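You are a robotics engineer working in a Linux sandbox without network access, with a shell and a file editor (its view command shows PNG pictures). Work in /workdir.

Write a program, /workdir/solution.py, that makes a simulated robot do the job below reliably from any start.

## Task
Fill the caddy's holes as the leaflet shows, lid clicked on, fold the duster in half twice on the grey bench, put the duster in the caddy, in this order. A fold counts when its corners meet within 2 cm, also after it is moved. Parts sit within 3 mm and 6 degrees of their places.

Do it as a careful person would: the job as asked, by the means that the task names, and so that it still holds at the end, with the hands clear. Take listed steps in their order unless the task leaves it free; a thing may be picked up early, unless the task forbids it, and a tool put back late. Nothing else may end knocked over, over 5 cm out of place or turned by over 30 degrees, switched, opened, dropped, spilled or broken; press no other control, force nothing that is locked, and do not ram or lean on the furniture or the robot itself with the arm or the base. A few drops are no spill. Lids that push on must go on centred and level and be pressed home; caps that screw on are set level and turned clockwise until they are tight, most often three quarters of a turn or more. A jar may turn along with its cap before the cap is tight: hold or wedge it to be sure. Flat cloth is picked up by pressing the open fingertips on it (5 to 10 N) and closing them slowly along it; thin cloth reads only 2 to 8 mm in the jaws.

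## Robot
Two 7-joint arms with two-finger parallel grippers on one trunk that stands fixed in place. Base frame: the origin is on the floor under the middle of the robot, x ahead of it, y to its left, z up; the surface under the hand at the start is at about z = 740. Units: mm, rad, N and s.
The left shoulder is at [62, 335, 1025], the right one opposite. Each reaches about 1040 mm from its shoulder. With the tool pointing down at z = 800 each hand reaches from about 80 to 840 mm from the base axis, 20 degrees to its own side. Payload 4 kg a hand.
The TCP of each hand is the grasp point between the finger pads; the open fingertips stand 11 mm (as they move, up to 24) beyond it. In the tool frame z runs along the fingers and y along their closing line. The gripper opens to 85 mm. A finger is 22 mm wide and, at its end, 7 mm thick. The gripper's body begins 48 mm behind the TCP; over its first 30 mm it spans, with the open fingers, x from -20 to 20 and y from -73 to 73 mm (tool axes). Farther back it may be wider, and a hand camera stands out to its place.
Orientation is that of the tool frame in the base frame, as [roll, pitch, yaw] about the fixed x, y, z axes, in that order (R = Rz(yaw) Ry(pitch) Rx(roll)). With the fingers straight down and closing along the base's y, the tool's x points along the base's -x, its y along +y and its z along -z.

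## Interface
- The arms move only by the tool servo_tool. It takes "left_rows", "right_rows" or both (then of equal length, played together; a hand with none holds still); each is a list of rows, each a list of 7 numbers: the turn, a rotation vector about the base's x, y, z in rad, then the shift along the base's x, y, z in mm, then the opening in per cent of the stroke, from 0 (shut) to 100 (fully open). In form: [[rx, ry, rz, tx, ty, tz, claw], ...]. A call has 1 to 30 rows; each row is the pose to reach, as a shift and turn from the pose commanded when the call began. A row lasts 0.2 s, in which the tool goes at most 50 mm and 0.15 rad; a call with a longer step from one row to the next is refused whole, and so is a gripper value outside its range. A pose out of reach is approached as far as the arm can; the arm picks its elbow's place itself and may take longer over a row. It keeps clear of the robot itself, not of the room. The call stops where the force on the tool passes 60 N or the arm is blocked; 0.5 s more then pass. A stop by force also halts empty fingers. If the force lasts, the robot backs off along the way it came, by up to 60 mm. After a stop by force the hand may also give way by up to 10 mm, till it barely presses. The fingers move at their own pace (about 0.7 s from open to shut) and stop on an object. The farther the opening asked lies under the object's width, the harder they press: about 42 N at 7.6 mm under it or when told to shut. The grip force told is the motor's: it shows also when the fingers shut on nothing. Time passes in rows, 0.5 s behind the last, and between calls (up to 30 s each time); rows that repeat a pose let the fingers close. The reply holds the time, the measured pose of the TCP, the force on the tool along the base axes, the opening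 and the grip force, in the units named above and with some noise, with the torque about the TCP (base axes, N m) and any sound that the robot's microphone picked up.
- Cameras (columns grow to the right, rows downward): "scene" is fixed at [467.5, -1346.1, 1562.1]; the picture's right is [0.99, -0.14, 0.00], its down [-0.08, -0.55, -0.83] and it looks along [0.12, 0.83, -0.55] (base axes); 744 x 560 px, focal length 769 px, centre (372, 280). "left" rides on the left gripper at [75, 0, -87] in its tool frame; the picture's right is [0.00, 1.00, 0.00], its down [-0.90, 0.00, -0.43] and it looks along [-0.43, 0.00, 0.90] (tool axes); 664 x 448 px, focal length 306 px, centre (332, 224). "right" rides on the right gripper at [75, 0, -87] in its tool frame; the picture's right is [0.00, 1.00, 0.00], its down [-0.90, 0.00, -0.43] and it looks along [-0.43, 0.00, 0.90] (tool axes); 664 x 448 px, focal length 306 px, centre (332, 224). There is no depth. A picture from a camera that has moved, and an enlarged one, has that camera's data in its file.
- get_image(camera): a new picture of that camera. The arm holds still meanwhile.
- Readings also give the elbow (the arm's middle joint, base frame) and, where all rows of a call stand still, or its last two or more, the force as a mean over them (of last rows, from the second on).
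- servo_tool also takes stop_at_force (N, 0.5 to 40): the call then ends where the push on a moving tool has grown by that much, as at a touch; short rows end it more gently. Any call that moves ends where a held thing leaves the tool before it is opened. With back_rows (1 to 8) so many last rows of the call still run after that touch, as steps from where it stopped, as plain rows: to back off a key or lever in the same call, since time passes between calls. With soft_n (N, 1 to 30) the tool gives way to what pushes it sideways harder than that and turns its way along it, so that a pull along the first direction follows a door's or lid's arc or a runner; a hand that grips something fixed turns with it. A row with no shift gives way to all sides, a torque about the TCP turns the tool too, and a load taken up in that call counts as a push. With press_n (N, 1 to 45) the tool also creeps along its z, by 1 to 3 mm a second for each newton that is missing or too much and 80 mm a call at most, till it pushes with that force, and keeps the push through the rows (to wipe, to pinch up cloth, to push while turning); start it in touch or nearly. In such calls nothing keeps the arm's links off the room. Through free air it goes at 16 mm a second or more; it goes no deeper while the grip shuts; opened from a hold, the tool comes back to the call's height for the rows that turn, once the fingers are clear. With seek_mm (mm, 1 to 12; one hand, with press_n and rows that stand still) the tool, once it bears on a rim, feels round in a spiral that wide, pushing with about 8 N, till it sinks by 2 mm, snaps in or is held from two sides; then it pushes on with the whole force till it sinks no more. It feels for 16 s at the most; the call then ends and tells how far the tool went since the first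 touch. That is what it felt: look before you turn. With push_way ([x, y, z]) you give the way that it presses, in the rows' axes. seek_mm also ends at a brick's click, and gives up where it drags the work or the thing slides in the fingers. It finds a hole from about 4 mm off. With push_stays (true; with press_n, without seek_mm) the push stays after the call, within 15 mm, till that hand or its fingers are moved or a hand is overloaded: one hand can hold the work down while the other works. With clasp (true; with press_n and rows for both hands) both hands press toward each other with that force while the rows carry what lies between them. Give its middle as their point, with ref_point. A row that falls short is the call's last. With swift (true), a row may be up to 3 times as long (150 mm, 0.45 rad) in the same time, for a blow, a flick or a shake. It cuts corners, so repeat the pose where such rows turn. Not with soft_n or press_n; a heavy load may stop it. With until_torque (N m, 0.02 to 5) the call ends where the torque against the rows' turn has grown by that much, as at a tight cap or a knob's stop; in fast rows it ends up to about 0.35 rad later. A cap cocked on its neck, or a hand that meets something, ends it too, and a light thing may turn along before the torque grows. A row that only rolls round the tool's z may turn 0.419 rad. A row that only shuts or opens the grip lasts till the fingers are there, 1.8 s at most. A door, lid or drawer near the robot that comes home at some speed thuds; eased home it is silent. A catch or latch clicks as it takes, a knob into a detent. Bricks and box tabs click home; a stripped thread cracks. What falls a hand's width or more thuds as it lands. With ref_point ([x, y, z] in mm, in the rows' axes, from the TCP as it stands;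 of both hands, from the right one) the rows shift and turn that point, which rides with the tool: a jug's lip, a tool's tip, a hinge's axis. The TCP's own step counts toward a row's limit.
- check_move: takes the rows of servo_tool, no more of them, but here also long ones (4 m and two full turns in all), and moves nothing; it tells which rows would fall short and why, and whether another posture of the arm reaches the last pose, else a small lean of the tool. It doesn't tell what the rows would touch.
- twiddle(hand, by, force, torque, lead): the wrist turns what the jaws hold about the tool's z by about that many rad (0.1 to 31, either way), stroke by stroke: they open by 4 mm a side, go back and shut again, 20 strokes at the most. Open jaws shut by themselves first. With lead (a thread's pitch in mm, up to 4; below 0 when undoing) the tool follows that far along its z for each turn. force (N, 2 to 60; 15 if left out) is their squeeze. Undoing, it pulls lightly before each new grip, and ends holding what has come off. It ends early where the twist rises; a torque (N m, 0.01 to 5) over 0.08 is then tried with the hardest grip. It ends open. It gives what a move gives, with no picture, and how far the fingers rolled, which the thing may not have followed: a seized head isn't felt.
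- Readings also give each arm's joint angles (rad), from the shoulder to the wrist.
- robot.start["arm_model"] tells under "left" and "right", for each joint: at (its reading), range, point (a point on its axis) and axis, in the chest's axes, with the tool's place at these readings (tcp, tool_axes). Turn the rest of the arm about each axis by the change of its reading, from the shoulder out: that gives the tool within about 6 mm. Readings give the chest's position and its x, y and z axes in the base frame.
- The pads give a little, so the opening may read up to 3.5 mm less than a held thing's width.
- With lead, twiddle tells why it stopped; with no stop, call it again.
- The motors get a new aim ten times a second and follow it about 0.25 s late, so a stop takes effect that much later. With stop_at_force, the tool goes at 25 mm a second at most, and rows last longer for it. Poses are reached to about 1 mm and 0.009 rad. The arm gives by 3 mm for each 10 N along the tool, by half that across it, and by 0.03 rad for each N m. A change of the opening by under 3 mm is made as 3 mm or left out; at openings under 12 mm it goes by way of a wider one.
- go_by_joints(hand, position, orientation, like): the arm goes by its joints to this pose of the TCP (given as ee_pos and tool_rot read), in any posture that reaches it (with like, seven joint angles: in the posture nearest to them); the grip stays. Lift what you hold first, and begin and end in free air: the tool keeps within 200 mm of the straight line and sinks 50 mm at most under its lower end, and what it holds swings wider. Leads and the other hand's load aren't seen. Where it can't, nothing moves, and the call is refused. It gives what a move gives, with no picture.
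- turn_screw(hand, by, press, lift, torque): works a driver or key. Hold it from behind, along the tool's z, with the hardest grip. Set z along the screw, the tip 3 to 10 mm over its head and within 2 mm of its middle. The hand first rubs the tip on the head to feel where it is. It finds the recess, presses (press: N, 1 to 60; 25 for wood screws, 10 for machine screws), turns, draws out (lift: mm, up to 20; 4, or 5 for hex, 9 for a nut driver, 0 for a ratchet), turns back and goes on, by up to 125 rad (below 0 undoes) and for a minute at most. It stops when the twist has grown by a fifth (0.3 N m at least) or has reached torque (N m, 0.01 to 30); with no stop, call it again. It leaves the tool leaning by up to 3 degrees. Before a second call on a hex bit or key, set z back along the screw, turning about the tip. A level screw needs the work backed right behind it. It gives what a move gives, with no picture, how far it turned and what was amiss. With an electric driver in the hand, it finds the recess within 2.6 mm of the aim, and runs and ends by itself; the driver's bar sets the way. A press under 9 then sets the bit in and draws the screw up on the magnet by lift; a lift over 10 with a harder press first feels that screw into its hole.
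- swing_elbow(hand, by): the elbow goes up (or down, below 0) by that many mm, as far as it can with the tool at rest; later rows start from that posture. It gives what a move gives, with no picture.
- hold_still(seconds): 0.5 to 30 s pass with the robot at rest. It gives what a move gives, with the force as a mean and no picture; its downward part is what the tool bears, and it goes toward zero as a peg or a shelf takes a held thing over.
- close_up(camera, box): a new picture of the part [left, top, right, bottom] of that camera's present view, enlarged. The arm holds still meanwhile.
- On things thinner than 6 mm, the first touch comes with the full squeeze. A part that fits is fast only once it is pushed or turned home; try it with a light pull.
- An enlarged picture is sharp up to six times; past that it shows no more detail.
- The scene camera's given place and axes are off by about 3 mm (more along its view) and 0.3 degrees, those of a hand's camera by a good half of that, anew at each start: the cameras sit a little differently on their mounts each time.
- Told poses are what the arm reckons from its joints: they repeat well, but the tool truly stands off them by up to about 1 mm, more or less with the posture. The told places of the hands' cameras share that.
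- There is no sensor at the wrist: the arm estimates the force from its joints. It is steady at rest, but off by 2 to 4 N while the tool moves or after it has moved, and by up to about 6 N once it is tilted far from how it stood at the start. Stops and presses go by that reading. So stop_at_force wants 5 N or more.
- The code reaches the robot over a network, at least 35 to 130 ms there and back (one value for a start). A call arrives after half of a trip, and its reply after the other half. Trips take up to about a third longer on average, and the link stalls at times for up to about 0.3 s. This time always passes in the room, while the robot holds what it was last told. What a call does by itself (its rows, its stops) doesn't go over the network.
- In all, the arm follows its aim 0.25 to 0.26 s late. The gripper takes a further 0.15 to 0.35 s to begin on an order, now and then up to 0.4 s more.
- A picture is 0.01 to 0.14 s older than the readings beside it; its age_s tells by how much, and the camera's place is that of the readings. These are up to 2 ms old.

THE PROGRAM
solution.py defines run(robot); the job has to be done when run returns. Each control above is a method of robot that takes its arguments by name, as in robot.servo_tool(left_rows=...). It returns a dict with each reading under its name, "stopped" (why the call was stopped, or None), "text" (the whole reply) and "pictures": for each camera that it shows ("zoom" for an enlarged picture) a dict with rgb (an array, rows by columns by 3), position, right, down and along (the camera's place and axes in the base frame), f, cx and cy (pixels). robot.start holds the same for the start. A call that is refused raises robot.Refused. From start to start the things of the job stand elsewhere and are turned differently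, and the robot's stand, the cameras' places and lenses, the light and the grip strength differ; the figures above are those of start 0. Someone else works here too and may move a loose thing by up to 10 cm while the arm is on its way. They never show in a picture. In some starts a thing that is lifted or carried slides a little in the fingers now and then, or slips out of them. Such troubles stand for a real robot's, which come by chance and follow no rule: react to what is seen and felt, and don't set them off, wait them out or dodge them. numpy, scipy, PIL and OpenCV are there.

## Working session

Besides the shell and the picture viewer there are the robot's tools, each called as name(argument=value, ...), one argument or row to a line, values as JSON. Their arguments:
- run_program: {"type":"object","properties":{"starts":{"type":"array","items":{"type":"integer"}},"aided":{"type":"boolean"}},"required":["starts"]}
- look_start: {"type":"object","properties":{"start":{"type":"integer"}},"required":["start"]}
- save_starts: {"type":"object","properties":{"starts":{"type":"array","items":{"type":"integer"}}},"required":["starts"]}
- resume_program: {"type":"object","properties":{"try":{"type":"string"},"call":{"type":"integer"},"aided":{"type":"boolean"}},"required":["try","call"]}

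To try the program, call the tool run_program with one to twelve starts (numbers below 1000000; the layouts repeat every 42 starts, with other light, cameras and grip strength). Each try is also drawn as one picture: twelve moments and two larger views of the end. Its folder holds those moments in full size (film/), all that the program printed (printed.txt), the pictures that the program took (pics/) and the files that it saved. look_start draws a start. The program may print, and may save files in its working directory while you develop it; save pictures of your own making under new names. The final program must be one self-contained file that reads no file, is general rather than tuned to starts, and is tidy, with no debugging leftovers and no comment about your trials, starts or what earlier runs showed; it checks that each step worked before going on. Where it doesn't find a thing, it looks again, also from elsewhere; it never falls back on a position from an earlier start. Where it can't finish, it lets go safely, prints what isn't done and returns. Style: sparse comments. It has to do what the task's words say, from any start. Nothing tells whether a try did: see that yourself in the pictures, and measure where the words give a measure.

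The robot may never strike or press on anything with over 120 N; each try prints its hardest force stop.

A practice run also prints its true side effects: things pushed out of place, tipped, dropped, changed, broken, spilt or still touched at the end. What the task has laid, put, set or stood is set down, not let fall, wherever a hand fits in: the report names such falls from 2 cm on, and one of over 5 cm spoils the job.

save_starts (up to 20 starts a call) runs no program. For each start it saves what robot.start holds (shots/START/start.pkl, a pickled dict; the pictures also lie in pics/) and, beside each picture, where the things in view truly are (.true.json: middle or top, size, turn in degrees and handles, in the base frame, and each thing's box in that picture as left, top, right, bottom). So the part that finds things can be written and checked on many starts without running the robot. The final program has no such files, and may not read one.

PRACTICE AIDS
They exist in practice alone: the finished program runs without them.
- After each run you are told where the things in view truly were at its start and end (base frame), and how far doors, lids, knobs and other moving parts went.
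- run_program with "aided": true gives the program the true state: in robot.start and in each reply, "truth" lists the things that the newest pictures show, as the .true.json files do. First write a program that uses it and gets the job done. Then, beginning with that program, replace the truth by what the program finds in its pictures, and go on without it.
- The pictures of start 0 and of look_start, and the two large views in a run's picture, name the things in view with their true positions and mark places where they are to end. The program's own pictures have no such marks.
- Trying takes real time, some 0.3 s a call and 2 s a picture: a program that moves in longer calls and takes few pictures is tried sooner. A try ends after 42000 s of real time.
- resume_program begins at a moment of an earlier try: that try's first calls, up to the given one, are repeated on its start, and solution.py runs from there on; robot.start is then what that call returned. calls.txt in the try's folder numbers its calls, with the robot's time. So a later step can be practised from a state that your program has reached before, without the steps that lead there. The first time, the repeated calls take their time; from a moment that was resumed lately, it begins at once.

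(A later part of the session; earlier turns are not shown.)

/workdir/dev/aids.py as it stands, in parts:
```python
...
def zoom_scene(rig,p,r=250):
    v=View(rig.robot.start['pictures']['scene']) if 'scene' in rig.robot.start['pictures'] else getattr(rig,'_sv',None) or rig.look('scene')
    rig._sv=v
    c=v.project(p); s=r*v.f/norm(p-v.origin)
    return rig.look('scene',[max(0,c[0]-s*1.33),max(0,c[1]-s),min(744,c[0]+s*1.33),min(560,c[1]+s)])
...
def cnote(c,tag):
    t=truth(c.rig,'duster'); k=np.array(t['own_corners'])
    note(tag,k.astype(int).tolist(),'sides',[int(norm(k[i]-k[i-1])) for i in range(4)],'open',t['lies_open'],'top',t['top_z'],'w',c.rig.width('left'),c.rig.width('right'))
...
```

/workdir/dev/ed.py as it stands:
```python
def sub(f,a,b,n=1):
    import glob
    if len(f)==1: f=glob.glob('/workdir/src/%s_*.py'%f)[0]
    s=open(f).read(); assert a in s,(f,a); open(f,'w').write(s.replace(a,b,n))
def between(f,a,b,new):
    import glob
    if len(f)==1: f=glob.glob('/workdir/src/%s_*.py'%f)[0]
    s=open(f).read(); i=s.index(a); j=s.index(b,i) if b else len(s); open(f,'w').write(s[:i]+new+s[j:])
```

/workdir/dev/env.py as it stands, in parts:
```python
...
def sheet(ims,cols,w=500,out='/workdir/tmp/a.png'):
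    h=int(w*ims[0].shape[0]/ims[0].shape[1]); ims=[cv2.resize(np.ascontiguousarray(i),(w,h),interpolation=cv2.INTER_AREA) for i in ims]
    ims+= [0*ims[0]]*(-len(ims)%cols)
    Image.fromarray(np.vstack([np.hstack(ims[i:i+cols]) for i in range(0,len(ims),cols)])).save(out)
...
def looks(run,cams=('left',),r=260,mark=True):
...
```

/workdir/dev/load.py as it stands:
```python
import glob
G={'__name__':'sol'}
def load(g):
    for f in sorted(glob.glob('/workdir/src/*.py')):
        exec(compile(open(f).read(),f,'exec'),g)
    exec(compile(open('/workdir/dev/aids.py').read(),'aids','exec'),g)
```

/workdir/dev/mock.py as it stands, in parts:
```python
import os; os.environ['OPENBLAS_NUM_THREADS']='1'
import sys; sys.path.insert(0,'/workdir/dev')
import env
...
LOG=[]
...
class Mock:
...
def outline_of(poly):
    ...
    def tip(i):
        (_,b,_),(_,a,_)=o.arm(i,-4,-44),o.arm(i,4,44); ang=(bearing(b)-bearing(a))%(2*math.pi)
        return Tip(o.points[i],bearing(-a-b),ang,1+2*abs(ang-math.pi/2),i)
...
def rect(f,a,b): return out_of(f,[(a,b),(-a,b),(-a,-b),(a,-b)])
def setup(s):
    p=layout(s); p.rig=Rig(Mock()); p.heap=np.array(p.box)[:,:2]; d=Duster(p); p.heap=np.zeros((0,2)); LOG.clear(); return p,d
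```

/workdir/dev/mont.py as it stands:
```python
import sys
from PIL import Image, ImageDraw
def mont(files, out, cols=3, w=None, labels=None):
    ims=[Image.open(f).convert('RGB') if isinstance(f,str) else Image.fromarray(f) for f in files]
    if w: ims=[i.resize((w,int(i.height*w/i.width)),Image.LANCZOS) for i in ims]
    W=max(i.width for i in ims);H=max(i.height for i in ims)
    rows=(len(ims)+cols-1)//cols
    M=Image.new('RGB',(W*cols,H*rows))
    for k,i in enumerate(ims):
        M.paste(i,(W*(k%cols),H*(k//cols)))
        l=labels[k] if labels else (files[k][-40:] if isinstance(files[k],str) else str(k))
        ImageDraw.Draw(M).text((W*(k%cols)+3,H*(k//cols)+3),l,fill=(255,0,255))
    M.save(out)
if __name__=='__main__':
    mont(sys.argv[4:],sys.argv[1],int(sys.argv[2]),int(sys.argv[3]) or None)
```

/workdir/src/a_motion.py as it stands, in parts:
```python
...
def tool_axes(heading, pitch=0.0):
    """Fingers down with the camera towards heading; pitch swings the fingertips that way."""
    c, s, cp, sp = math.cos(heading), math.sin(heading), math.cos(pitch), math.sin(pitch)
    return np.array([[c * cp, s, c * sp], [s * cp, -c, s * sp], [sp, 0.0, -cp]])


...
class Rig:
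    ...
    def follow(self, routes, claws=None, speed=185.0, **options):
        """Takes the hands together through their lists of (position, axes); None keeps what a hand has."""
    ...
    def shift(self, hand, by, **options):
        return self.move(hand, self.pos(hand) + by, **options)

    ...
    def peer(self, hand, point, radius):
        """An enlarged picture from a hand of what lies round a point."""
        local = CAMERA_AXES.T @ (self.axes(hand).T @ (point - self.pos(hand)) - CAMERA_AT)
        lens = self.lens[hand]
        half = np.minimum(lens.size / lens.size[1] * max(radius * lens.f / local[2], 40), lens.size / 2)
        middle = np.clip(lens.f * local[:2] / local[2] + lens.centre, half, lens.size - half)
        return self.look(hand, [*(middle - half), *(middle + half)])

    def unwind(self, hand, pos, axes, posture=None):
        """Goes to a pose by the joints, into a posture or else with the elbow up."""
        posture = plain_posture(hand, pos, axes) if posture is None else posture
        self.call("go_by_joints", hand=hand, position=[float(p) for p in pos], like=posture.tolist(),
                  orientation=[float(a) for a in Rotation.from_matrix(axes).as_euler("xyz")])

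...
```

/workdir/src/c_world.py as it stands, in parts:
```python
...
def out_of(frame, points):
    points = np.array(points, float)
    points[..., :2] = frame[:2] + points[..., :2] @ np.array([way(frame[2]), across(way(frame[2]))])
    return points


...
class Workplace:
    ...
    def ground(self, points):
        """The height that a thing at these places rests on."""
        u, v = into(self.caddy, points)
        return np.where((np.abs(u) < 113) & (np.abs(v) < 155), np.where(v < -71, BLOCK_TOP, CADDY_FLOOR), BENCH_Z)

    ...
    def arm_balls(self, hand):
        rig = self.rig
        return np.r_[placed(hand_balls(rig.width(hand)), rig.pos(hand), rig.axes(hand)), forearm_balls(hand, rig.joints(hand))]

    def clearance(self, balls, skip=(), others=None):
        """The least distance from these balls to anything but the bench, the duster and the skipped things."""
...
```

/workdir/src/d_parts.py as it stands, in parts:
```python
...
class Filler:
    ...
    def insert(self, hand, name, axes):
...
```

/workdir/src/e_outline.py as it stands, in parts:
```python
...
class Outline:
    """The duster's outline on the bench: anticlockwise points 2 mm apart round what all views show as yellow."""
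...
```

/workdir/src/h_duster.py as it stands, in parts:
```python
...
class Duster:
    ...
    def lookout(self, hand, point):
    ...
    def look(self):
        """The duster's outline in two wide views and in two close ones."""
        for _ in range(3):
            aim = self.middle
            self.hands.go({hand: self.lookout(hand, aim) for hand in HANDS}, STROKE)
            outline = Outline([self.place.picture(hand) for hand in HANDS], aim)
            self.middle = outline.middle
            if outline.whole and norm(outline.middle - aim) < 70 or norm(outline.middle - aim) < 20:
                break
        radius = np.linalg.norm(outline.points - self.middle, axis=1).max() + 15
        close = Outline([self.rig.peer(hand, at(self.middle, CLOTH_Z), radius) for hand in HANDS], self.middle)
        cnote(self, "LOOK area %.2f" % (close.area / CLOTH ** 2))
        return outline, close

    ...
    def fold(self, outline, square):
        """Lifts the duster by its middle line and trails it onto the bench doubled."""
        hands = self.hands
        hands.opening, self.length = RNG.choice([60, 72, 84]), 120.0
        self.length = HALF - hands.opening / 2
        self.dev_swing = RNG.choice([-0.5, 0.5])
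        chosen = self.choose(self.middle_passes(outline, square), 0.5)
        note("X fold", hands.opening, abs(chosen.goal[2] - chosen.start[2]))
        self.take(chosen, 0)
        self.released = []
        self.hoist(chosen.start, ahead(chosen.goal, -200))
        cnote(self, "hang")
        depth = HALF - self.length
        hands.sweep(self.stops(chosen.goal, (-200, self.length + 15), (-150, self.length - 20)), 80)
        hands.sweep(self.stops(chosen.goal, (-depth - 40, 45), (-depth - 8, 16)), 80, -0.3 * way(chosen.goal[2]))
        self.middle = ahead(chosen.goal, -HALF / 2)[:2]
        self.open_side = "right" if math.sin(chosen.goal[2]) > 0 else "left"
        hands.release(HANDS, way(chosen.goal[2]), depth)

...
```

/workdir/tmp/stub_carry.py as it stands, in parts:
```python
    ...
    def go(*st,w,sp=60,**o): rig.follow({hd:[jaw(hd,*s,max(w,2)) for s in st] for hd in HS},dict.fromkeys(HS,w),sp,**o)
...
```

```bash
cd /workdir && for sw in 0.6 0.8; do sed -i -E "s/backhand_posture\(hand, \*pose, [0-9.]+\)/backhand_posture(hand, *pose, $sw)/" src/g_brink.py; echo == $sw; python3 tmp/m1.py 1 2 7 10 20 24 31 36 | grep -v 'stow:22[67]' | cut -c1-110; done
```

```text
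== 0.6
1 E215 lane 0 0.40 -0.00 strip [20. 0. 0.] ['84 1.12', '1.59 right -0.30 [-0.5 0.9] 1.00'] ok w[0.9 1.5 1.2] 0
HARD l 1.5 m105 s0.71 10/15 [ 0.2 0.2 -1.1 2.1 -2.9 -0.9 0.1] turn_over:143 go:50
HARD r 1.5 m105 s0.71 10/15 [ 0.2 0.2 -1.1 2.1 -2.9 -0.9 0.1] turn_over:143 go:50
HARD l 1.4 m271 s0.93 11/15 [ 0. 1.1 -0.9 1.5 -2.8 -1.3 0.6] lay_on:156 go:50
HARD r 1.4 m271 s0.93 11/15 [ 0. 1.1 -0.9 1.5 -2.8 -1.3 0.6] lay_on:156 go:50
HARD l 1.4 m527 s1.32 17/18 [ 0.1 1.1 -0.9 1.3 -2.8 -1.5 0.7] fold_again:184 lay_on:157
HARD r 1.4 m527 s1.32 17/18 [ 0.1 1.1 -0.9 1.3 -2.8 -1.5 0.7] fold_again:184 lay_on:157
HARD l 1.4 m422 s0.93 0/8 [ 0.1 1.1 -0.9 1.3 -2.8 -1.5 0.7] fold_again:180 side_by_side:78
HARD r 1.4 m422 s0.93 0/8 [ 0.1 1.1 -0.9 1.3 -2.8 -1.5 0.7] fold_again:180 side_by_side:78
2 E465 lane 0 0.50 -0.00 strip [20. 0. 0.] ['84 1.57', '0.30 right -0.00 [1. 0.] 1.00'] ok w[0.5 1.1 1. ] 0/1s
7 E265 lane 0 0.40 -0.00 strip [20. 0. 0.] ['60 0.00', '0.78 right 0.10 [-1. -0.3] 1.00'] ok w[0.5 1.3 1.1] 0/
10 E315 lane 0 0.45 -0.00 strip [20. 0. 0.] ['60 0.00', '0.30 right -0.00 [ 1. -0.1] 1.00'] ok w[0.5 1.2 1.6] 
20 E365 lane 40 0.50 0.10 strip [20. 0. 0.] ['60 0.00', '0.38 right -0.00 [ 1. -0.2] 1.00'] ok w[1.3 1.4 1.4] 
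HARD l 1.4 m517 s1.76 17/18 [ 0.2 1.3 -0.9 0.5 -2.5 -2. 1. ] fold_again:184 lay_on:157
HARD l 1.4 m433 s0.97 0/9 [ 0.2 1.3 -0.9 0.5 -2.5 -2. 1. ] fold_again:180 side_by_side:78
24 E365 lane 100 0.50 0.25 strip [20. 60. 0.] ['60 0.00', '0.31 right -0.00 [1. 0.1] 1.00'] ok w[0.8 1.5 1. ] 
HARD r 1.4 m407 s0.89 11/15 [ 0.1 1.3 -0.9 0.9 -2.8 -1.5 0.7] lay_on:156 go:50
HARD l 1.5 m526 s1.82 17/18 [ 0.2 1.3 -0.9 0.6 -2.4 -2.1 1. ] fold_again:184 lay_on:157
HARD l 1.5 m438 s1.00 0/10 [ 0.2 1.3 -0.9 0.6 -2.4 -2.1 1. ] fold_again:180 side_by_side:78
31 E265 lane 50 0.40 0.15 strip [20. 0. 0.] ['60 1.27', '0.88 right -0.00 [ 0.9 -0.5] 1.00'] ok w[0.9 1.5 1.2]
HARD r 1.4 m149 s0.47 10/15 [ 0.2 0.3 -1. 2.1 -2.9 -0.8 0.2] turn_over:143 go:50
HARD r 1.5 m320 s0.81 11/15 [ 0.1 1.1 -0.9 1.3 -2.9 -1.3 0.7] lay_on:156 go:50
HARD r 1.5 m528 s1.33 17/18 [ 0.1 1.1 -0.9 1.1 -2.9 -1.6 0.7] fold_again:184 lay_on:157
HARD r 1.5 m413 s0.91 0/9 [ 0.1 1.1 -0.9 1.1 -2.9 -1.6 0.7] fold_again:180 side_by_side:78
36 E315 lane -50 0.50 -0.15 strip [20. 0. 0.] ['60 1.57', '0.12 left -0.00 [1. 0.1] -1.00'] ok w[1. 1.4 1.1] 0
HARD l 1.4 m366 s0.90 11/15 [ 0.1 1.2 -0.9 1.1 -2.8 -1.5 0.7] lay_on:156 go:50
HARD l 1.4 m529 s1.49 17/18 [ 0.1 1.2 -0.9 0.8 -2.8 -1.7 0.8] fold_again:184 lay_on:157
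HARD l 1.4 m422 s0.93 0/9 [ 0.1 1.2 -0.9 0.8 -2.8 -1.7 0.8] fold_again:180 side_by_side:78
== 0.8
1 E215 lane 0 0.40 -0.00 strip [20. 0. 0.] ['84 1.12', '1.59 right -0.30 [-0.5 0.9] 1.00'] ok w[0.9 1.2 1. ] 0
2 E465 lane 0 0.50 -0.00 strip [20. 0. 0.] ['84 1.57', '0.30 right -0.00 [1. 0.] 1.00'] ok w[0.5 1.1 0.9] 0/2s
7 E265 lane 0 0.40 -0.00 strip [20. 0. 0.] ['60 0.00', '0.78 right 0.10 [-1. -0.3] 1.00'] ok w[0.5 1.1 0.9] 0/
10 E315 lane 0 0.45 -0.00 strip [20. 0. 0.] ['60 0.00', '0.30 right -0.00 [ 1. -0.1] 1.00'] ok w[0.5 1.1 1.6] 
20 E365 lane 40 0.50 0.10 strip [20. 0. 0.] ['84 0.00', '0.38 right -0.00 [ 1. -0.2] 1.00'] ok w[1.3 1.5 1.4] 
HARD l 1.5 m524 s1.80 17/18 [ 0.2 1.3 -1. 0.5 -2.4 -2.1 0.9] fold_again:184 lay_on:157
HARD l 1.5 m447 s1.08 0/9 [ 0.2 1.3 -1. 0.5 -2.4 -2.1 0.9] fold_again:180 side_by_side:78
24 E365 lane 100 0.50 0.25 strip [20. 60. 0.] ['84 0.00', '0.31 right -0.00 [1. 0.1] 1.00'] ok w[0.8 1.7 1. ] 
HARD l 1.7 m533 s1.87 17/18 [ 0.2 1.3 -1. 0.6 -2.3 -2.1 1. ] fold_again:184 lay_on:157
HARD l 1.7 m447 s1.11 0/10 [ 0.2 1.3 -1. 0.6 -2.3 -2.1 1. ] fold_again:180 side_by_side:78
31 E265 lane 50 0.40 0.15 strip [20. 0. 0.] ['84 1.27', '0.88 right -0.00 [ 0.9 -0.5] 1.00'] ok w[0.9 1.2 0.9]
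36 E315 lane -50 0.50 -0.15 strip [20. 0. 0.] ['84 1.57', '0.12 left -0.00 [1. 0.1] -1.00'] ok w[1. 1.2 1. ] 0
```

```bash
cd /workdir && cat > tmp/e1.py <<'EOF'
import sys; sys.path.insert(0,'/workdir/dev')
from ed import *
sub('h','''        close = Outline([self.rig.peer(hand, at(self.middle, CLOTH_Z), radius) for hand in HANDS], self.middle)''',
'''        z = self.place.ground(self.middle) + CLOTH_Z - BENCH_Z
        close = Outline([self.rig.peer(hand, at(self.middle, z), radius) for hand in HANDS], self.middle, z)''')
sub('h','''        cnote(self, "hang")
        zoom_scene(rig, self.hands.tip(hand) - 70 * UP, 110)
''','''        self.folds = 0
        cnote(self, "hang")
        zoom_scene(rig, self.hands.tip(hand) - 70 * UP, 110)
''')
sub('h','''        place.unwind(hand)
''','''        self.folds = 2
        place.unwind(hand)
''')
sub('/workdir/dev/mock.py','LOG.clear(); return p,d','LOG.clear(); p.seek_caddy=lambda:None; return p,d')
EOF
python3 tmp/e1.py; cat > tmp/m3.py <<'EOF'
import sys; sys.path.insert(0,'/workdir/dev')
from mock import *
def one(s):
    out='%d'%s
    for where in ('start','tray','packet'):
        p,d=setup(s); r=p.rig.robot
        o=outline_of(p.box if where=='start' else rect(at(out_of(p.caddy,TRAY_MIDDLE),p.caddy[2]) if where=='tray' else np.array([d.brink.x+200,d.brink.y,0]),78,78)); d.middle=o.middle
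        try:
            d.hands.go({hand: d.lookout(hand, d.middle) for hand in HANDS}, STROKE)
            d.fetch(o); out+=' ok%.1f'%r.worst
        except Failed as e: out+=' %s %s %s'%(where,e,[l for l in LOG if 'FAULT' in l][-1:])
    return out
if __name__=='__main__':
    import multiprocessing as mp
    for r in mp.Pool(2).imap(one,[int(a) for a in sys.argv[1:]] or range(42)): print(' '.join(r.split())[:260])
EOF
python3 tmp/m1.py | cut -c1-130 | grep -v ' ok w' ; python3 tmp/m1.py 1 10 17 20 24 | cut -c1-130; python3 tmp/m3.py
```

```text
1 E215 lane 0 0.40 -0.00 strip [20. 0. 0.] ['60 1.12', '1.47 right -0.30 [0.9 0.5] -1.00'] ok w[0.9 1.2 2.7] 0/1s
HARD r 2.7 m530 s1.85 4/5 [ 0. 1.1 -0.1 0.2 -0.1 2.3 -1.2] stow:269
10 E315 lane 0 0.45 -0.00 strip [20. 0. 0.] ['60 0.00', '0.41 right -0.00 [ 1. -0.1] 1.00'] ok w[0.5 1.2 1.2] 0/1s
17 E315 lane 0 0.45 -0.00 strip [20. 0. 0.] ['72 1.57', '0.31 right -0.00 [ 1. -0.] 1.00'] ok w[1. 1.2 1.3] 0/2s
20 E365 lane 40 0.50 0.10 strip [20. 0. 0.] ['72 1.57', '0.50 right -0.00 [ 1. -0.2] 1.00'] ok w[1.3 1.3 1.2] 0/2s
24 E365 lane 100 0.50 0.25 strip [20. 60. 0.] ['84 0.00', '0.45 right -0.00 [1. 0.1] 1.00'] ok w[0.8 1.4 1.7] 0/2s
HARD r 1.4 m403 s0.87 11/15 [ 0.1 1.2 -0.9 1. -2.8 -1.4 0.7] lay_on:156 go:50
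HARD r 1.4 m514 s1.37 17/18 [ 0.2 1.2 -0.9 0.7 -2.8 -1.6 0.8] fold_again:220 lay_on:157
HARD r 1.4 m415 s0.92 0/10 [ 0.2 1.2 -0.9 0.7 -2.8 -1.6 0.8] fold_again:216 side_by_side:78
HARD r 1.7 m473 s1.49 4/5 [ 0.3 1.1 -0.7 0.2 0.7 1.9 1.3] stow:269
0 ok1.0 ok0.3 ok0.5
1 ok0.4 ok0.4 ok0.6
2 ok0.8 ok0.5 ok0.5
3 ok0.5 ok0.4 ok0.6
4 ok0.5 ok0.8 ok0.5
5 ok0.6 ok0.5 ok0.9
6 ok0.9 ok0.4 ok0.4
7 ok0.7 ok0.3 ok0.7
8 ok1.0 ok0.5 ok0.5
9 ok0.5 ok0.5 ok0.5
10 ok0.9 ok0.6 ok0.6
11 ok0.7 ok0.5 ok0.5
12 ok0.5 ok0.6 ok0.9
13 ok1.0 ok0.4 ok0.5
14 ok0.5 ok0.4 ok0.5
15 ok0.8 ok0.5 ok0.5
16 ok0.6 ok0.9 ok0.9
17 ok0.5 ok0.6 ok0.5
18 ok0.4 ok0.5 ok0.6
19 ok0.5 ok0.5 ok0.5
20 ok0.5 ok0.5 ok0.5
21 ok0.9 ok0.5 ok0.4
22 ok0.6 ok0.5 ok0.5
23 ok0.6 ok0.5 ok0.9
24 ok0.5 ok0.5 ok0.5
25 ok0.5 ok0.5 ok0.5
26 ok0.8 ok0.5 ok0.5
27 ok0.9 ok0.4 ok0.9
28 ok0.7 ok0.5 ok0.5
29 ok0.7 ok0.4 ok0.6
30 ok0.7 ok0.5 ok0.5
31 ok0.3 ok0.6 ok0.5
32 ok0.6 ok0.5 ok0.6
33 ok1.0 ok0.5 ok0.5
34 ok0.7 ok0.4 ok0.5
35 ok0.7 ok0.5 ok0.5
36 ok0.6 ok0.5 ok0.5
37 ok1.0 ok0.5 ok1.0
38 ok0.6 ok0.4 ok0.6
39 ok0.2 ok0.5 ok0.6
40 ok0.7 ok0.5 ok0.5
41 ok0.5 ok0.6 ok0.5
```

```bash
cd /workdir && cat > tmp/e1.py <<'EOF'
import sys; sys.path.insert(0,'/workdir/dev')
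from ed import *
sub('c','''        rig = self.rig
        rig.shift(hand, max(0.0, 1030 - rig.pos(hand)[2]) * UP)
        with contextlib.suppress(rig.robot.Refused):
            rig.unwind(hand, np.array([460.0, 310.0 * SIDE[hand], 1060.0]), tool_axes(0.0))''','''        rig, pos, home = self.rig, self.rig.pos(hand), np.array([460.0, 310.0 * SIDE[hand], 1060.0])
        rig.follow({hand: [(at(pos, max(pos[2], 890)), None), (at((2 * pos + home) / 3, 1020), None)]})
        with contextlib.suppress(rig.robot.Refused):
            rig.unwind(hand, home, tool_axes(0.0))''')
EOF
python3 tmp/e1.py; python3 tmp/m1.py 1 24 | cut -c1-130
```

```text
1 E215 lane 0 0.40 -0.00 strip [20. 0. 0.] ['60 1.12', '1.47 right -0.30 [0.9 0.5] -1.00'] ok w[0.9 1.2 1.4] 0/1s
HARD r 1.4 m500 s1.84 4/5 [ 0. 0.9 -0. 0.7 -0.1 2. -1.2] stow:269
24 E365 lane 100 0.50 0.25 strip [20. 60. 0.] ['60 0.00', '0.45 right -0.00 [1. 0.1] 1.00'] ok w[0.8 1.4 1.1] 0/2s
HARD r 1.4 m403 s0.87 11/15 [ 0.1 1.2 -0.9 1. -2.8 -1.4 0.7] lay_on:156 go:50
HARD r 1.4 m514 s1.37 17/18 [ 0.2 1.2 -0.9 0.7 -2.8 -1.6 0.8] fold_again:220 lay_on:157
HARD r 1.4 m415 s0.92 0/10 [ 0.2 1.2 -0.9 0.7 -2.8 -1.6 0.8] fold_again:216 side_by_side:78
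```

run_program(
  starts=[1,7,21,36,24,20,0,2],
  aided=true,
)

```text
start 1: the program ran to its end; ended at 1034 s after 508 calls; force stops 1, the hardest at 60 N; side effects: none; picture: runs/070_start1/film.png
truly, at the start (base frame, mm): wooden caddy middle [483.0, -292.0, 757.0], turned -150.0 degrees; blue polish can middle [358.0, 429.0, 761.0], turned 18.0 degrees; white lime stick middle [307.0, -53.0, 768.0], turned 26.0 degrees; red rouge bar middle [380.0, 207.0, 771.0], turned 18.0 degrees; dabbing brush middle [380.0, 87.0, 781.0], turned -98.0 degrees; can lid middle [354.0, 290.0, 745.0], turned 33.0 degrees; duster middle [529.0, 172.0, 762.0], its own corners [[542.0, 270.0, 741.0], [531.0, 191.0, 740.0], [505.0, 30.0, 741.0], [575.0, 129.0, 741.0]], 21% lying open; grey bench top [575.0, -130.0, 740.0], turned -90.0 degrees; caddy top [504.0, -328.0, 746.0], turned -150.0 degrees; leaflet middle [790.0, -214.0, 873.0], turned -90.0 degrees
truly, at the end (base frame, mm): wooden caddy middle [483.0, -292.0, 757.0], turned -150.0 degrees; blue polish can middle [491.0, -158.0, 767.0], turned -36.0 degrees; white lime stick middle [433.0, -191.0, 774.0], turned 10.0 degrees; red rouge bar middle [390.0, -216.0, 777.0], turned 30.0 degrees; dabbing brush middle [348.0, -240.0, 787.0], turned -128.0 degrees; can lid middle [491.0, -158.0, 786.0], turned 18.0 degrees; duster middle [524.0, 126.0, 744.0], its own corners [[603.0, -74.0, 743.0], [338.0, 69.0, 741.0], [452.0, 315.0, 747.0], [708.0, 199.0, 752.0]], 84% lying open; grey bench top [575.0, -130.0, 740.0], turned -90.0 degrees; caddy top [504.0, -329.0, 746.0], turned -150.0 degrees
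the load left the fingers; trying again
the load left the fingers; trying again
the load left the fingers; trying again
0:0.17 0:0.41 the duster is not in the jaws; trying again
0:0.20 0:0.28 0:0.45 0:0.68 0:0.79 0:0.81 0:0.91 0:0.87 0:0.90 0:0.85 0:0.91 0:0.95 1:45 0:0.53 0:0.52 0:0.91 0:0.87 0:0.84

start 7: the program ran to its end; ended at 1102 s after 533 calls; force stops 0; side effects: none; picture: runs/070_start7/film.png
truly, at the start (base frame, mm): wooden caddy middle [493.0, -414.0, 757.0], turned -164.0 degrees; blue polish can middle [334.0, 116.0, 761.0], turned 107.0 degrees; white lime stick middle [461.0, -137.0, 768.0], turned -14.0 degrees; red rouge bar middle [380.0, 276.0, 771.0], turned -34.0 degrees; dabbing brush middle [376.0, -99.0, 781.0], turned -1.0 degrees; can lid middle [369.0, 415.0, 745.0], turned 121.0 degrees; duster middle [570.0, 264.0, 757.0], its own corners [[623.0, 346.0, 741.0], [584.0, 273.0, 741.0], [461.0, 146.0, 741.0], [591.0, 267.0, 779.0]], 21% lying open; grey bench top [625.0, -30.0, 740.0], turned -90.0 degrees; caddy top [505.0, -454.0, 746.0], turned -164.0 degrees; leaflet middle [838.0, -156.0, 873.0], turned -81.0 degrees
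truly, at the end (base frame, mm): wooden caddy middle [491.0, -413.0, 757.0], turned -163.0 degrees; blue polish can middle [528.0, -283.0, 767.0], turned 18.0 degrees; white lime stick middle [465.0, -302.0, 774.0], turned -29.0 degrees; red rouge bar middle [417.0, -318.0, 777.0], turned -73.0 degrees; dabbing brush middle [372.0, -331.0, 787.0], turned -15.0 degrees; can lid middle [528.0, -283.0, 786.0], turned -87.0 degrees; duster middle [471.0, -39.0, 759.0], its own corners [[505.0, -39.0, 740.0], [458.0, -34.0, 763.0], [477.0, 19.0, 756.0], [453.0, -47.0, 741.0]], 16% lying open; grey bench top [625.0, -30.0, 740.0], turned -90.0 degrees; caddy top [504.0, -453.0, 746.0], turned -163.0 degrees
the load left the fingers; trying again
0:0.17 0:0.33 0:0.54 0:0.74 0:0.92 0:0.83 0:0.87 0:0.85 0:0.91 0:0.83 0:0.95 0:0.83 0:0.89 0:0.85 0:0.92 0:0.83 0:0.86 0:0.85 0:0.86 0:0.89 0:0.93 1:67 the duster is not in the jaws; trying again
0:0.14

start 21: the program ran to its end; ended at 1051 s after 512 calls; force stops 0; side effects: none; picture: runs/070_start21/film.png
truly, at the start (base frame, mm): wooden caddy middle [560.0, -427.0, 757.0], turned -147.0 degrees; blue polish can middle [440.0, 119.0, 761.0], turned -165.0 degrees; white lime stick middle [455.0, -145.0, 768.0], turned 70.0 degrees; red rouge bar middle [416.0, -15.0, 771.0], turned 55.0 degrees; dabbing brush middle [384.0, -122.0, 781.0], turned -94.0 degrees; can lid middle [436.0, 245.0, 745.0], turned -158.0 degrees; duster middle [651.0, 141.0, 760.0], its own corners [[682.0, 242.0, 741.0], [663.0, 145.0, 741.0], [612.0, 3.0, 741.0], [648.0, 116.0, 756.0]], 19% lying open; grey bench top [675.0, -180.0, 740.0], turned -90.0 degrees; caddy top [583.0, -462.0, 746.0], turned -147.0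 degrees
truly, at the end (base frame, mm): wooden caddy middle [560.0, -427.0, 757.0], turned -147.0 degrees; blue polish can middle [561.0, -292.0, 767.0], turned 140.0 degrees; white lime stick middle [505.0, -328.0, 774.0], turned 66.0 degrees; red rouge bar middle [462.0, -356.0, 777.0], turned 33.0 degrees; dabbing brush middle [422.0, -382.0, 788.0], turned -90.0 degrees; can lid middle [561.0, -292.0, 786.0], turned 178.0 degrees; duster middle [591.0, -8.0, 743.0], its own corners [[729.0, 147.0, 741.0], [450.0, 121.0, 746.0], [496.0, -164.0, 741.0], [738.0, -156.0, 741.0]], 85% lying open; grey bench top [675.0, -180.0, 740.0], turned -90.0 degrees; caddy top [583.0, -462.0, 746.0], turned -147.0 degrees
0:0.17 0:0.55 0:0.67 0:0.88 0:0.83 0:0.88 0:0.89 0:0.88 0:0.87 0:0.88 0:0.88 0:0.87 0:0.87 0:0.90 0:0.88 0:0.89 0:0.89 0:0.91 0:0.89 0:0.87 0:0.89 the duster is not in the jaws; trying again
0:0.85

start 36: the program ran to its end; ended at 1245 s after 625 calls; force stops 0; side effects: none; picture: runs/070_start36/film.png
truly, at the start (base frame, mm): wooden caddy middle [602.0, 183.0, 757.0], turned 97.0 degrees; blue polish can middle [483.0, 890.0, 761.0], turned 72.0 degrees; white lime stick middle [364.0, 531.0, 768.0], turned 57.0 degrees; red rouge bar middle [418.0, 550.0, 771.0], turned 159.0 degrees; dabbing brush middle [444.0, 453.0, 781.0], turned 71.0 degrees; can lid middle [380.0, 361.0, 745.0], turned -123.0 degrees; duster middle [615.0, 596.0, 761.0], its own corners [[632.0, 700.0, 741.0], [619.0, 618.0, 740.0], [566.0, 457.0, 741.0], [653.0, 569.0, 744.0]], 20% lying open; grey bench top [675.0, 320.0, 740.0], turned -90.0 degrees; caddy top [560.0, 178.0, 746.0], turned 97.0 degrees
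truly, at the end (base frame, mm): wooden caddy middle [620.0, 220.0, 757.0], turned 86.0 degrees; blue polish can middle [727.0, 138.0, 767.0], turned -24.0 degrees; white lime stick middle [732.0, 204.0, 774.0], turned -67.0 degrees; red rouge bar middle [736.0, 254.0, 777.0], turned -4.0 degrees; dabbing brush middle [739.0, 302.0, 787.0], turned -39.0 degrees; can lid middle [727.0, 138.0, 786.0], turned -22.0 degrees; duster middle [528.0, -64.0, 753.0], its own corners [[573.0, -4.0, 741.0], [597.0, 29.0, 754.0], [423.0, -189.0, 741.0], [410.0, 22.0, 741.0]], 29% lying open; grey bench top [675.0, 320.0, 740.0], turned -90.0 degrees; caddy top [578.0, 223.0, 746.0], turned 86.0 degrees
truly, parts that move: brown mailer left inner wall turns from 90 (shut) to 0 (open) degrees: 0 at the start, 0 to 0 on the way, 0 at the end; brown mailer left wall top turns from 90 (shut) to 0 (open) degrees: 0 at the start, 0 to 0 on the way, 0 at the end; brown mailer left front ear turns from 90 (shut) to 0 (open) degrees: -0 at the start, -0 to -0 on the way, -0 at the end; brown mailer left outer wall turns from 90 (shut) to 0 (open) degrees: -0 at the start, -0 to -0 on the way, -0 at the end
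0:0.17 0:0.35 the arms have no room to carry the duster; trying again
0:0.29 0:0.77 the hands did not reach their places; trying again
0:0.77 0:0.85 0:0.96 1:8 the duster does not stand out over the edge; trying again
1:10 the duster does not stand out over the edge; trying again
1:11 the duster does not stand out over the edge; trying again
1:11 the duster does not stand out over the edge; trying again
1:11 the duster does not stand out over the edge; trying again
1:12 the duster does not stand out over the edge; trying again
1:11 the duster does not stand out over the edge; trying again
1:12 the duster does not stand out over the edge; trying again
1:12 2:49 the duster is not in the jaws; trying again
0:0.16 0:0.25 0:0.22 0:0.24 0:0.22 0:0.24 0:0.25

start 24: the program ran to its end; ended at 893 s after 419 calls; force stops 0; side effects: none; picture: runs/070_start24/film.png
truly, at the start (base frame, mm): wooden caddy middle [606.0, -165.0, 757.0], turned 7.0 degrees; blue polish can middle [503.0, 173.0, 761.0], turned -154.0 degrees; white lime stick middle [637.0, 44.0, 768.0], turned -60.0 degrees; red rouge bar middle [403.0, 431.0, 771.0], turned 58.0 degrees; dabbing brush middle [473.0, 107.0, 781.0], turned -86.0 degrees; can lid middle [541.0, 413.0, 745.0], turned 152.0 degrees; duster middle [673.0, 290.0, 757.0], its own corners [[674.0, 405.0, 741.0], [678.0, 315.0, 741.0], [660.0, 153.0, 741.0], [730.0, 259.0, 768.0]], 23% lying open; grey bench top [725.0, 20.0, 740.0], turned -90.0 degrees; caddy top [601.0, -123.0, 746.0], turned 7.0 degrees
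truly, at the end (base frame, mm): wooden caddy middle [605.0, -165.0, 757.0], turned 7.0 degrees; blue polish can middle [545.0, -285.0, 767.0], turned 122.0 degrees; white lime stick middle [611.0, -277.0, 774.0], turned -83.0 degrees; red rouge bar middle [662.0, -272.0, 777.0], turned -83.0 degrees; dabbing brush middle [708.0, -266.0, 787.0], turned -124.0 degrees; can lid middle [545.0, -285.0, 786.0], turned 40.0 degrees; duster middle [462.0, 193.0, 753.0], its own corners [[502.0, 317.0, 741.0], [454.0, 114.0, 765.0], [572.0, 129.0, 759.0], [453.0, 334.0, 741.0]], 32% lying open; caddy top [600.0, -123.0, 746.0], turned 7.0 degrees
the can is not in the jaws; trying again
0:0.20 the duster is not in the jaws; trying again
0:0.13 0:0.27 0:0.27 the duster is not in the jaws; trying again
0:0.21 the duster is not in the jaws; trying again
0:0.21 0:0.41 0:0.45 0:0.79 the duster is not in the jaws; trying again
0:0.21 0:0.31 the duster is not in the jaws; trying again
0:0.30 0:0.67 the duster is not in the jaws; trying again
0:0.17 0:0.19 0:0.30

start 20: the program ran to its end; ended at 968 s after 455 calls; force stops 0; side effects: none; picture: runs/070_start20/film.png
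truly, at the start (base frame, mm): wooden caddy middle [638.0, -248.0, 757.0], turned -13.0 degrees; blue polish can middle [571.0, 301.0, 761.0], turned 152.0 degrees; white lime stick middle [444.0, -249.0, 768.0], turned -126.0 degrees; red rouge bar middle [466.0, -28.0, 771.0], turned 93.0 degrees; dabbing brush middle [399.0, 73.0, 781.0], turned 84.0 degrees; can lid middle [470.0, 69.0, 745.0], turned 23.0 degrees; duster middle [672.0, 145.0, 761.0], its own corners [[709.0, 241.0, 741.0], [679.0, 152.0, 741.0], [629.0, -1.0, 741.0], [728.0, 90.0, 741.0]], 22% lying open; grey bench top [725.0, -130.0, 740.0], turned -90.0 degrees; caddy top [648.0, -207.0, 746.0], turned -13.0 degrees
truly, at the end (base frame, mm): wooden caddy middle [632.0, -245.0, 757.0], turned -12.0 degrees; blue polish can middle [535.0, -340.0, 767.0], turned 111.0 degrees; white lime stick middle [600.0, -354.0, 774.0], turned -153.0 degrees; red rouge bar middle [651.0, -365.0, 777.0], turned 78.0 degrees; dabbing brush middle [696.0, -374.0, 787.0], turned 27.0 degrees; can lid middle [535.0, -340.0, 786.0], turned -35.0 degrees; duster middle [603.0, 135.0, 743.0], its own corners [[459.0, 280.0, 741.0], [756.0, 281.0, 741.0], [752.0, -26.0, 741.0], [501.0, 4.0, 741.0]], 86% lying open; grey bench top [725.0, -130.0, 740.0], turned -90.0 degrees; caddy top [641.0, -204.0, 746.0], turned -12.0 degrees
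0:0.19 0:0.49 0:0.86 0:0.85 0:0.90 0:0.91 0:0.96 0:0.88 0:0.95 0:0.92 0:0.92 the duster is not in the jaws; trying again
0:0.19 0:0.18 0:0.38 0:0.54 0:0.82 0:0.96 0:0.87

start 0: the program ran to its end; ended at 1053 s after 486 calls; force stops 0; side effects: none; picture: runs/070_start0/film.png
truly, at the start (base frame, mm): wooden caddy middle [636.0, -508.0, 757.0], turned 107.0 degrees; blue polish can middle [537.0, 139.0, 761.0], turned -89.0 degrees; white lime stick middle [609.0, 179.0, 768.0], turned -94.0 degrees; red rouge bar middle [495.0, 212.0, 771.0], turned 20.0 degrees; dabbing brush middle [505.0, -45.0, 781.0], turned -101.0 degrees; can lid middle [566.0, -152.0, 745.0], turned 11.0 degrees; duster middle [702.0, 186.0, 761.0], its own corners [[737.0, 286.0, 741.0], [699.0, 215.0, 740.0], [616.0, 69.0, 741.0], [686.0, 90.0, 760.0]], 21% lying open; grey bench top [775.0, -130.0, 740.0], turned -90.0 degrees; caddy top [596.0, -520.0, 746.0], turned 107.0 degrees
truly, at the end (base frame, mm): wooden caddy middle [636.0, -507.0, 757.0], turned 107.0 degrees; blue polish can middle [765.0, -545.0, 767.0], turned -177.0 degrees; white lime stick middle [746.0, -482.0, 774.0], turned 42.0 degrees; red rouge bar middle [732.0, -433.0, 777.0], turned -73.0 degrees; dabbing brush middle [717.0, -387.0, 788.0], turned 155.0 degrees; can lid middle [765.0, -545.0, 786.0], turned -1.0 degrees; duster middle [601.0, 12.0, 745.0], its own corners [[729.0, -139.0, 741.0], [721.0, 103.0, 760.0], [477.0, 170.0, 757.0], [467.0, -110.0, 741.0]], 79% lying open; grey bench top [775.0, -130.0, 740.0], turned -90.0 degrees; caddy top [596.0, -520.0, 746.0], turned 107.0 degrees
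the load left the fingers; trying again
0:0.17 0:0.29 0:0.31 0:0.84 0:0.87 0:0.79 0:0.82 0:0.86 0:0.85 0:0.82 0:0.84 0:0.83 0:0.67 0:0.87 0:0.89 0:0.87 0:0.92 0:0.88 0:0.74 0:0.80 the duster is not in the jaws; trying again
0:0.74 0:0.76 0:0.77

start 2: the program ran to its end; ended at 889 s after 408 calls; force stops 0; side effects: none; picture: runs/070_start2/film.png
truly, at the start (base frame, mm): wooden caddy middle [628.0, -341.0, 757.0], turned -178.0 degrees; blue polish can middle [524.0, -48.0, 761.0], turned 97.0 degrees; white lime stick middle [684.0, 277.0, 768.0], turned -94.0 degrees; red rouge bar middle [575.0, 357.0, 771.0], turned -164.0 degrees; dabbing brush middle [646.0, -140.0, 781.0], turned -38.0 degrees; can lid middle [688.0, 94.0, 745.0], turned -174.0 degrees; duster middle [768.0, 284.0, 762.0], its own corners [[802.0, 367.0, 741.0], [785.0, 285.0, 741.0], [783.0, 143.0, 741.0], [695.0, 224.0, 777.0]], 23% lying open; grey bench top [825.0, -30.0, 740.0], turned -90.0 degrees; caddy top [629.0, -383.0, 746.0], turned -178.0 degrees
truly, at the end (base frame, mm): wooden caddy middle [628.0, -341.0, 757.0], turned -178.0 degrees; blue polish can middle [698.0, -226.0, 767.0], turned 114.0 degrees; white lime stick middle [632.0, -228.0, 774.0], turned -78.0 degrees; red rouge bar middle [581.0, -230.0, 777.0], turned -88.0 degrees; dabbing brush middle [534.0, -232.0, 787.0], turned -52.0 degrees; can lid middle [698.0, -226.0, 786.0], turned 143.0 degrees; duster middle [599.0, 27.0, 754.0], its own corners [[583.0, 141.0, 741.0], [526.0, -124.0, 751.0], [648.0, 33.0, 741.0], [695.0, 125.0, 749.0]], 27% lying open; grey bench top [825.0, -30.0, 740.0], turned -90.0 degrees; caddy top [629.0, -383.0, 746.0], turned -178.0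 degrees
0:0.21 0:0.48 0:0.43 0:0.52 0:0.65 0:0.64 0:0.67 0:0.88 0:0.90 0:0.75 0:0.72 0:0.66 0:0.64 0:0.85 0:0.84 the duster is not in the jaws; trying again
0:0.22 0:0.32 0:0.23
```

```bash
cd /workdir; cat > tmp/lk.py <<'EOF'
import sys; sys.path.insert(0,'/workdir/dev')
from env import *
cols,w=int(sys.argv[1]),int(sys.argv[2]); ims=[]
for a in sys.argv[3:]:
    run,*sl=a.split(':'); L=looks(run,r=230); ims+=L[int(sl[0]):int(sl[1])] if sl else L
sheet(ims,cols,w)
EOF
python3 tmp/lk.py 6 320 070_start21:2:14 070_start7:6:12
```

```text
(no output)
```

View /workdir/tmp/a.png

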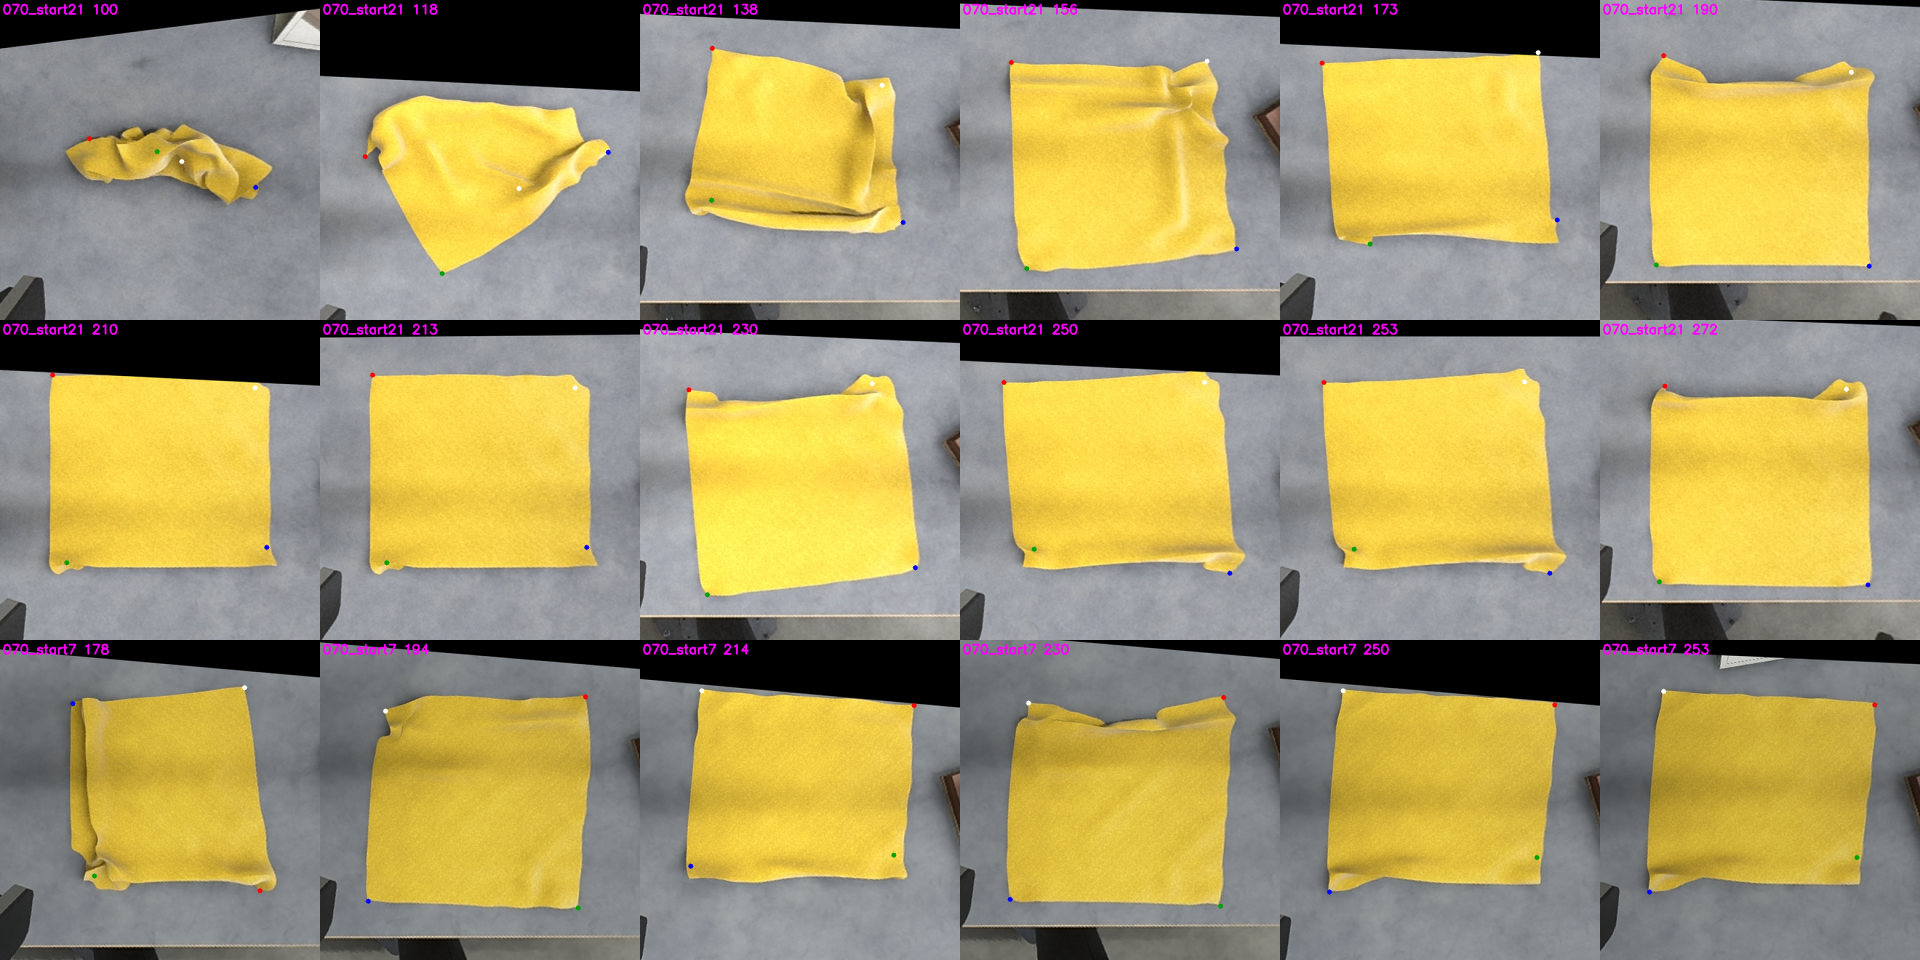

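```bash
cd /workdir && grep -A400 'CHECKPOINT filled' runs/070_start21/notes.txt | grep -E 'PASS|span|pinched' | sed -n 7,36p | cut -c1-170
```

```text
[141 t247] PASS rl 6.29 0 [(3, 36), (0, 47)] | [660.3 -23.6  -0.2] [636. -12.   0.]
[147 t266] pinched [2.1, 5.7] [2.1, 2.1] [0.0, -0.0]
[151 t276] span 237.64 3.01
[159 t289] PASS lr 2.37 0 [(1, 46), (2, 44)] | [365.4 -58.3  -3.1] [434.  -12.   -3.1]
[165 t303] pinched [2.1, 2.1] [2.1, 2.1] [-0.0, 0.0]
[168 t312] span 280.28 2.70
[176 t326] PASS rl 1.43 0 [(3, 45), (0, 46)] | [714.   24.1   0.1] [636. -12.   0.]
[182 t348] pinched [6.8, 2.1] [2.1, 2.1] [0.0, 0.0]
[185 t356] span 269.37 2.70
[193 t369] PASS lr 1.46 0 [(1, 46), (2, 47)] | [343.3 -20.1  -3.1] [434.  -12.   -3.1]
[199 t385] pinched [2.1, 2.1] [2.1, 2.1] [0.0, 0.0]
[205 t398] span 269.91 0.81
[216 t413] PASS rl 2.91 0 [(3, 36), (0, 47)] | [714.8  -2.5  -0.1] [636. -12.   0.]
[222 t434] pinched [2.1, 6.0] [2.1, 2.1] [0.0, 0.0]
[225 t442] span 254.90 2.70
[233 t456] PASS lr 2.93 0 [(1, 49), (2, 45)] | [371.3 -42.8  -3. ] [434.  -12.   -3.1]
[239 t472] pinched [2.1, 2.1] [2.1, 2.1] [0.0, -0.0]
[245 t485] span 269.95 0.80
[256 t500] PASS rl 2.58 0 [(3, 27), (0, 46)] | [713.9  18.9   0.1] [636. -12.   0.]
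[262 t517] pinched [2.1, 2.1] [2.1, 2.1] [0.0, -0.0]
[267 t528] span 260.77 3.40
[275 t541] PASS lr 1.99 0 [(1, 45), (2, 47)] | [345.2 -30.7  -3.1] [434.  -12.   -3.1]
[281 t561] pinched [2.1, 6.0] [2.1, 2.1] [0.0, 0.0]
[287 t574] span 253.28 0.89
[298 t589] PASS rl 2.93 0 [(3, 25), (0, 46)] | [718.2  17.3   0.1] [636. -12.   0.]
[304 t609] pinched [2.1, 6.5] [2.1, 2.1] [-0.0, 0.0]
[309 t620] span 257.74 2.64
[317 t633] PASS lr 2.16 0 [(1, 47), (2, 46)] | [352.8 -22.5  -3.1] [434.  -12.   -3.1]
[323 t656] pinched [8.3, 2.1] [2.1, 2.1] [0.0, 0.0]
[329 t668] span 266.75 1.20
```

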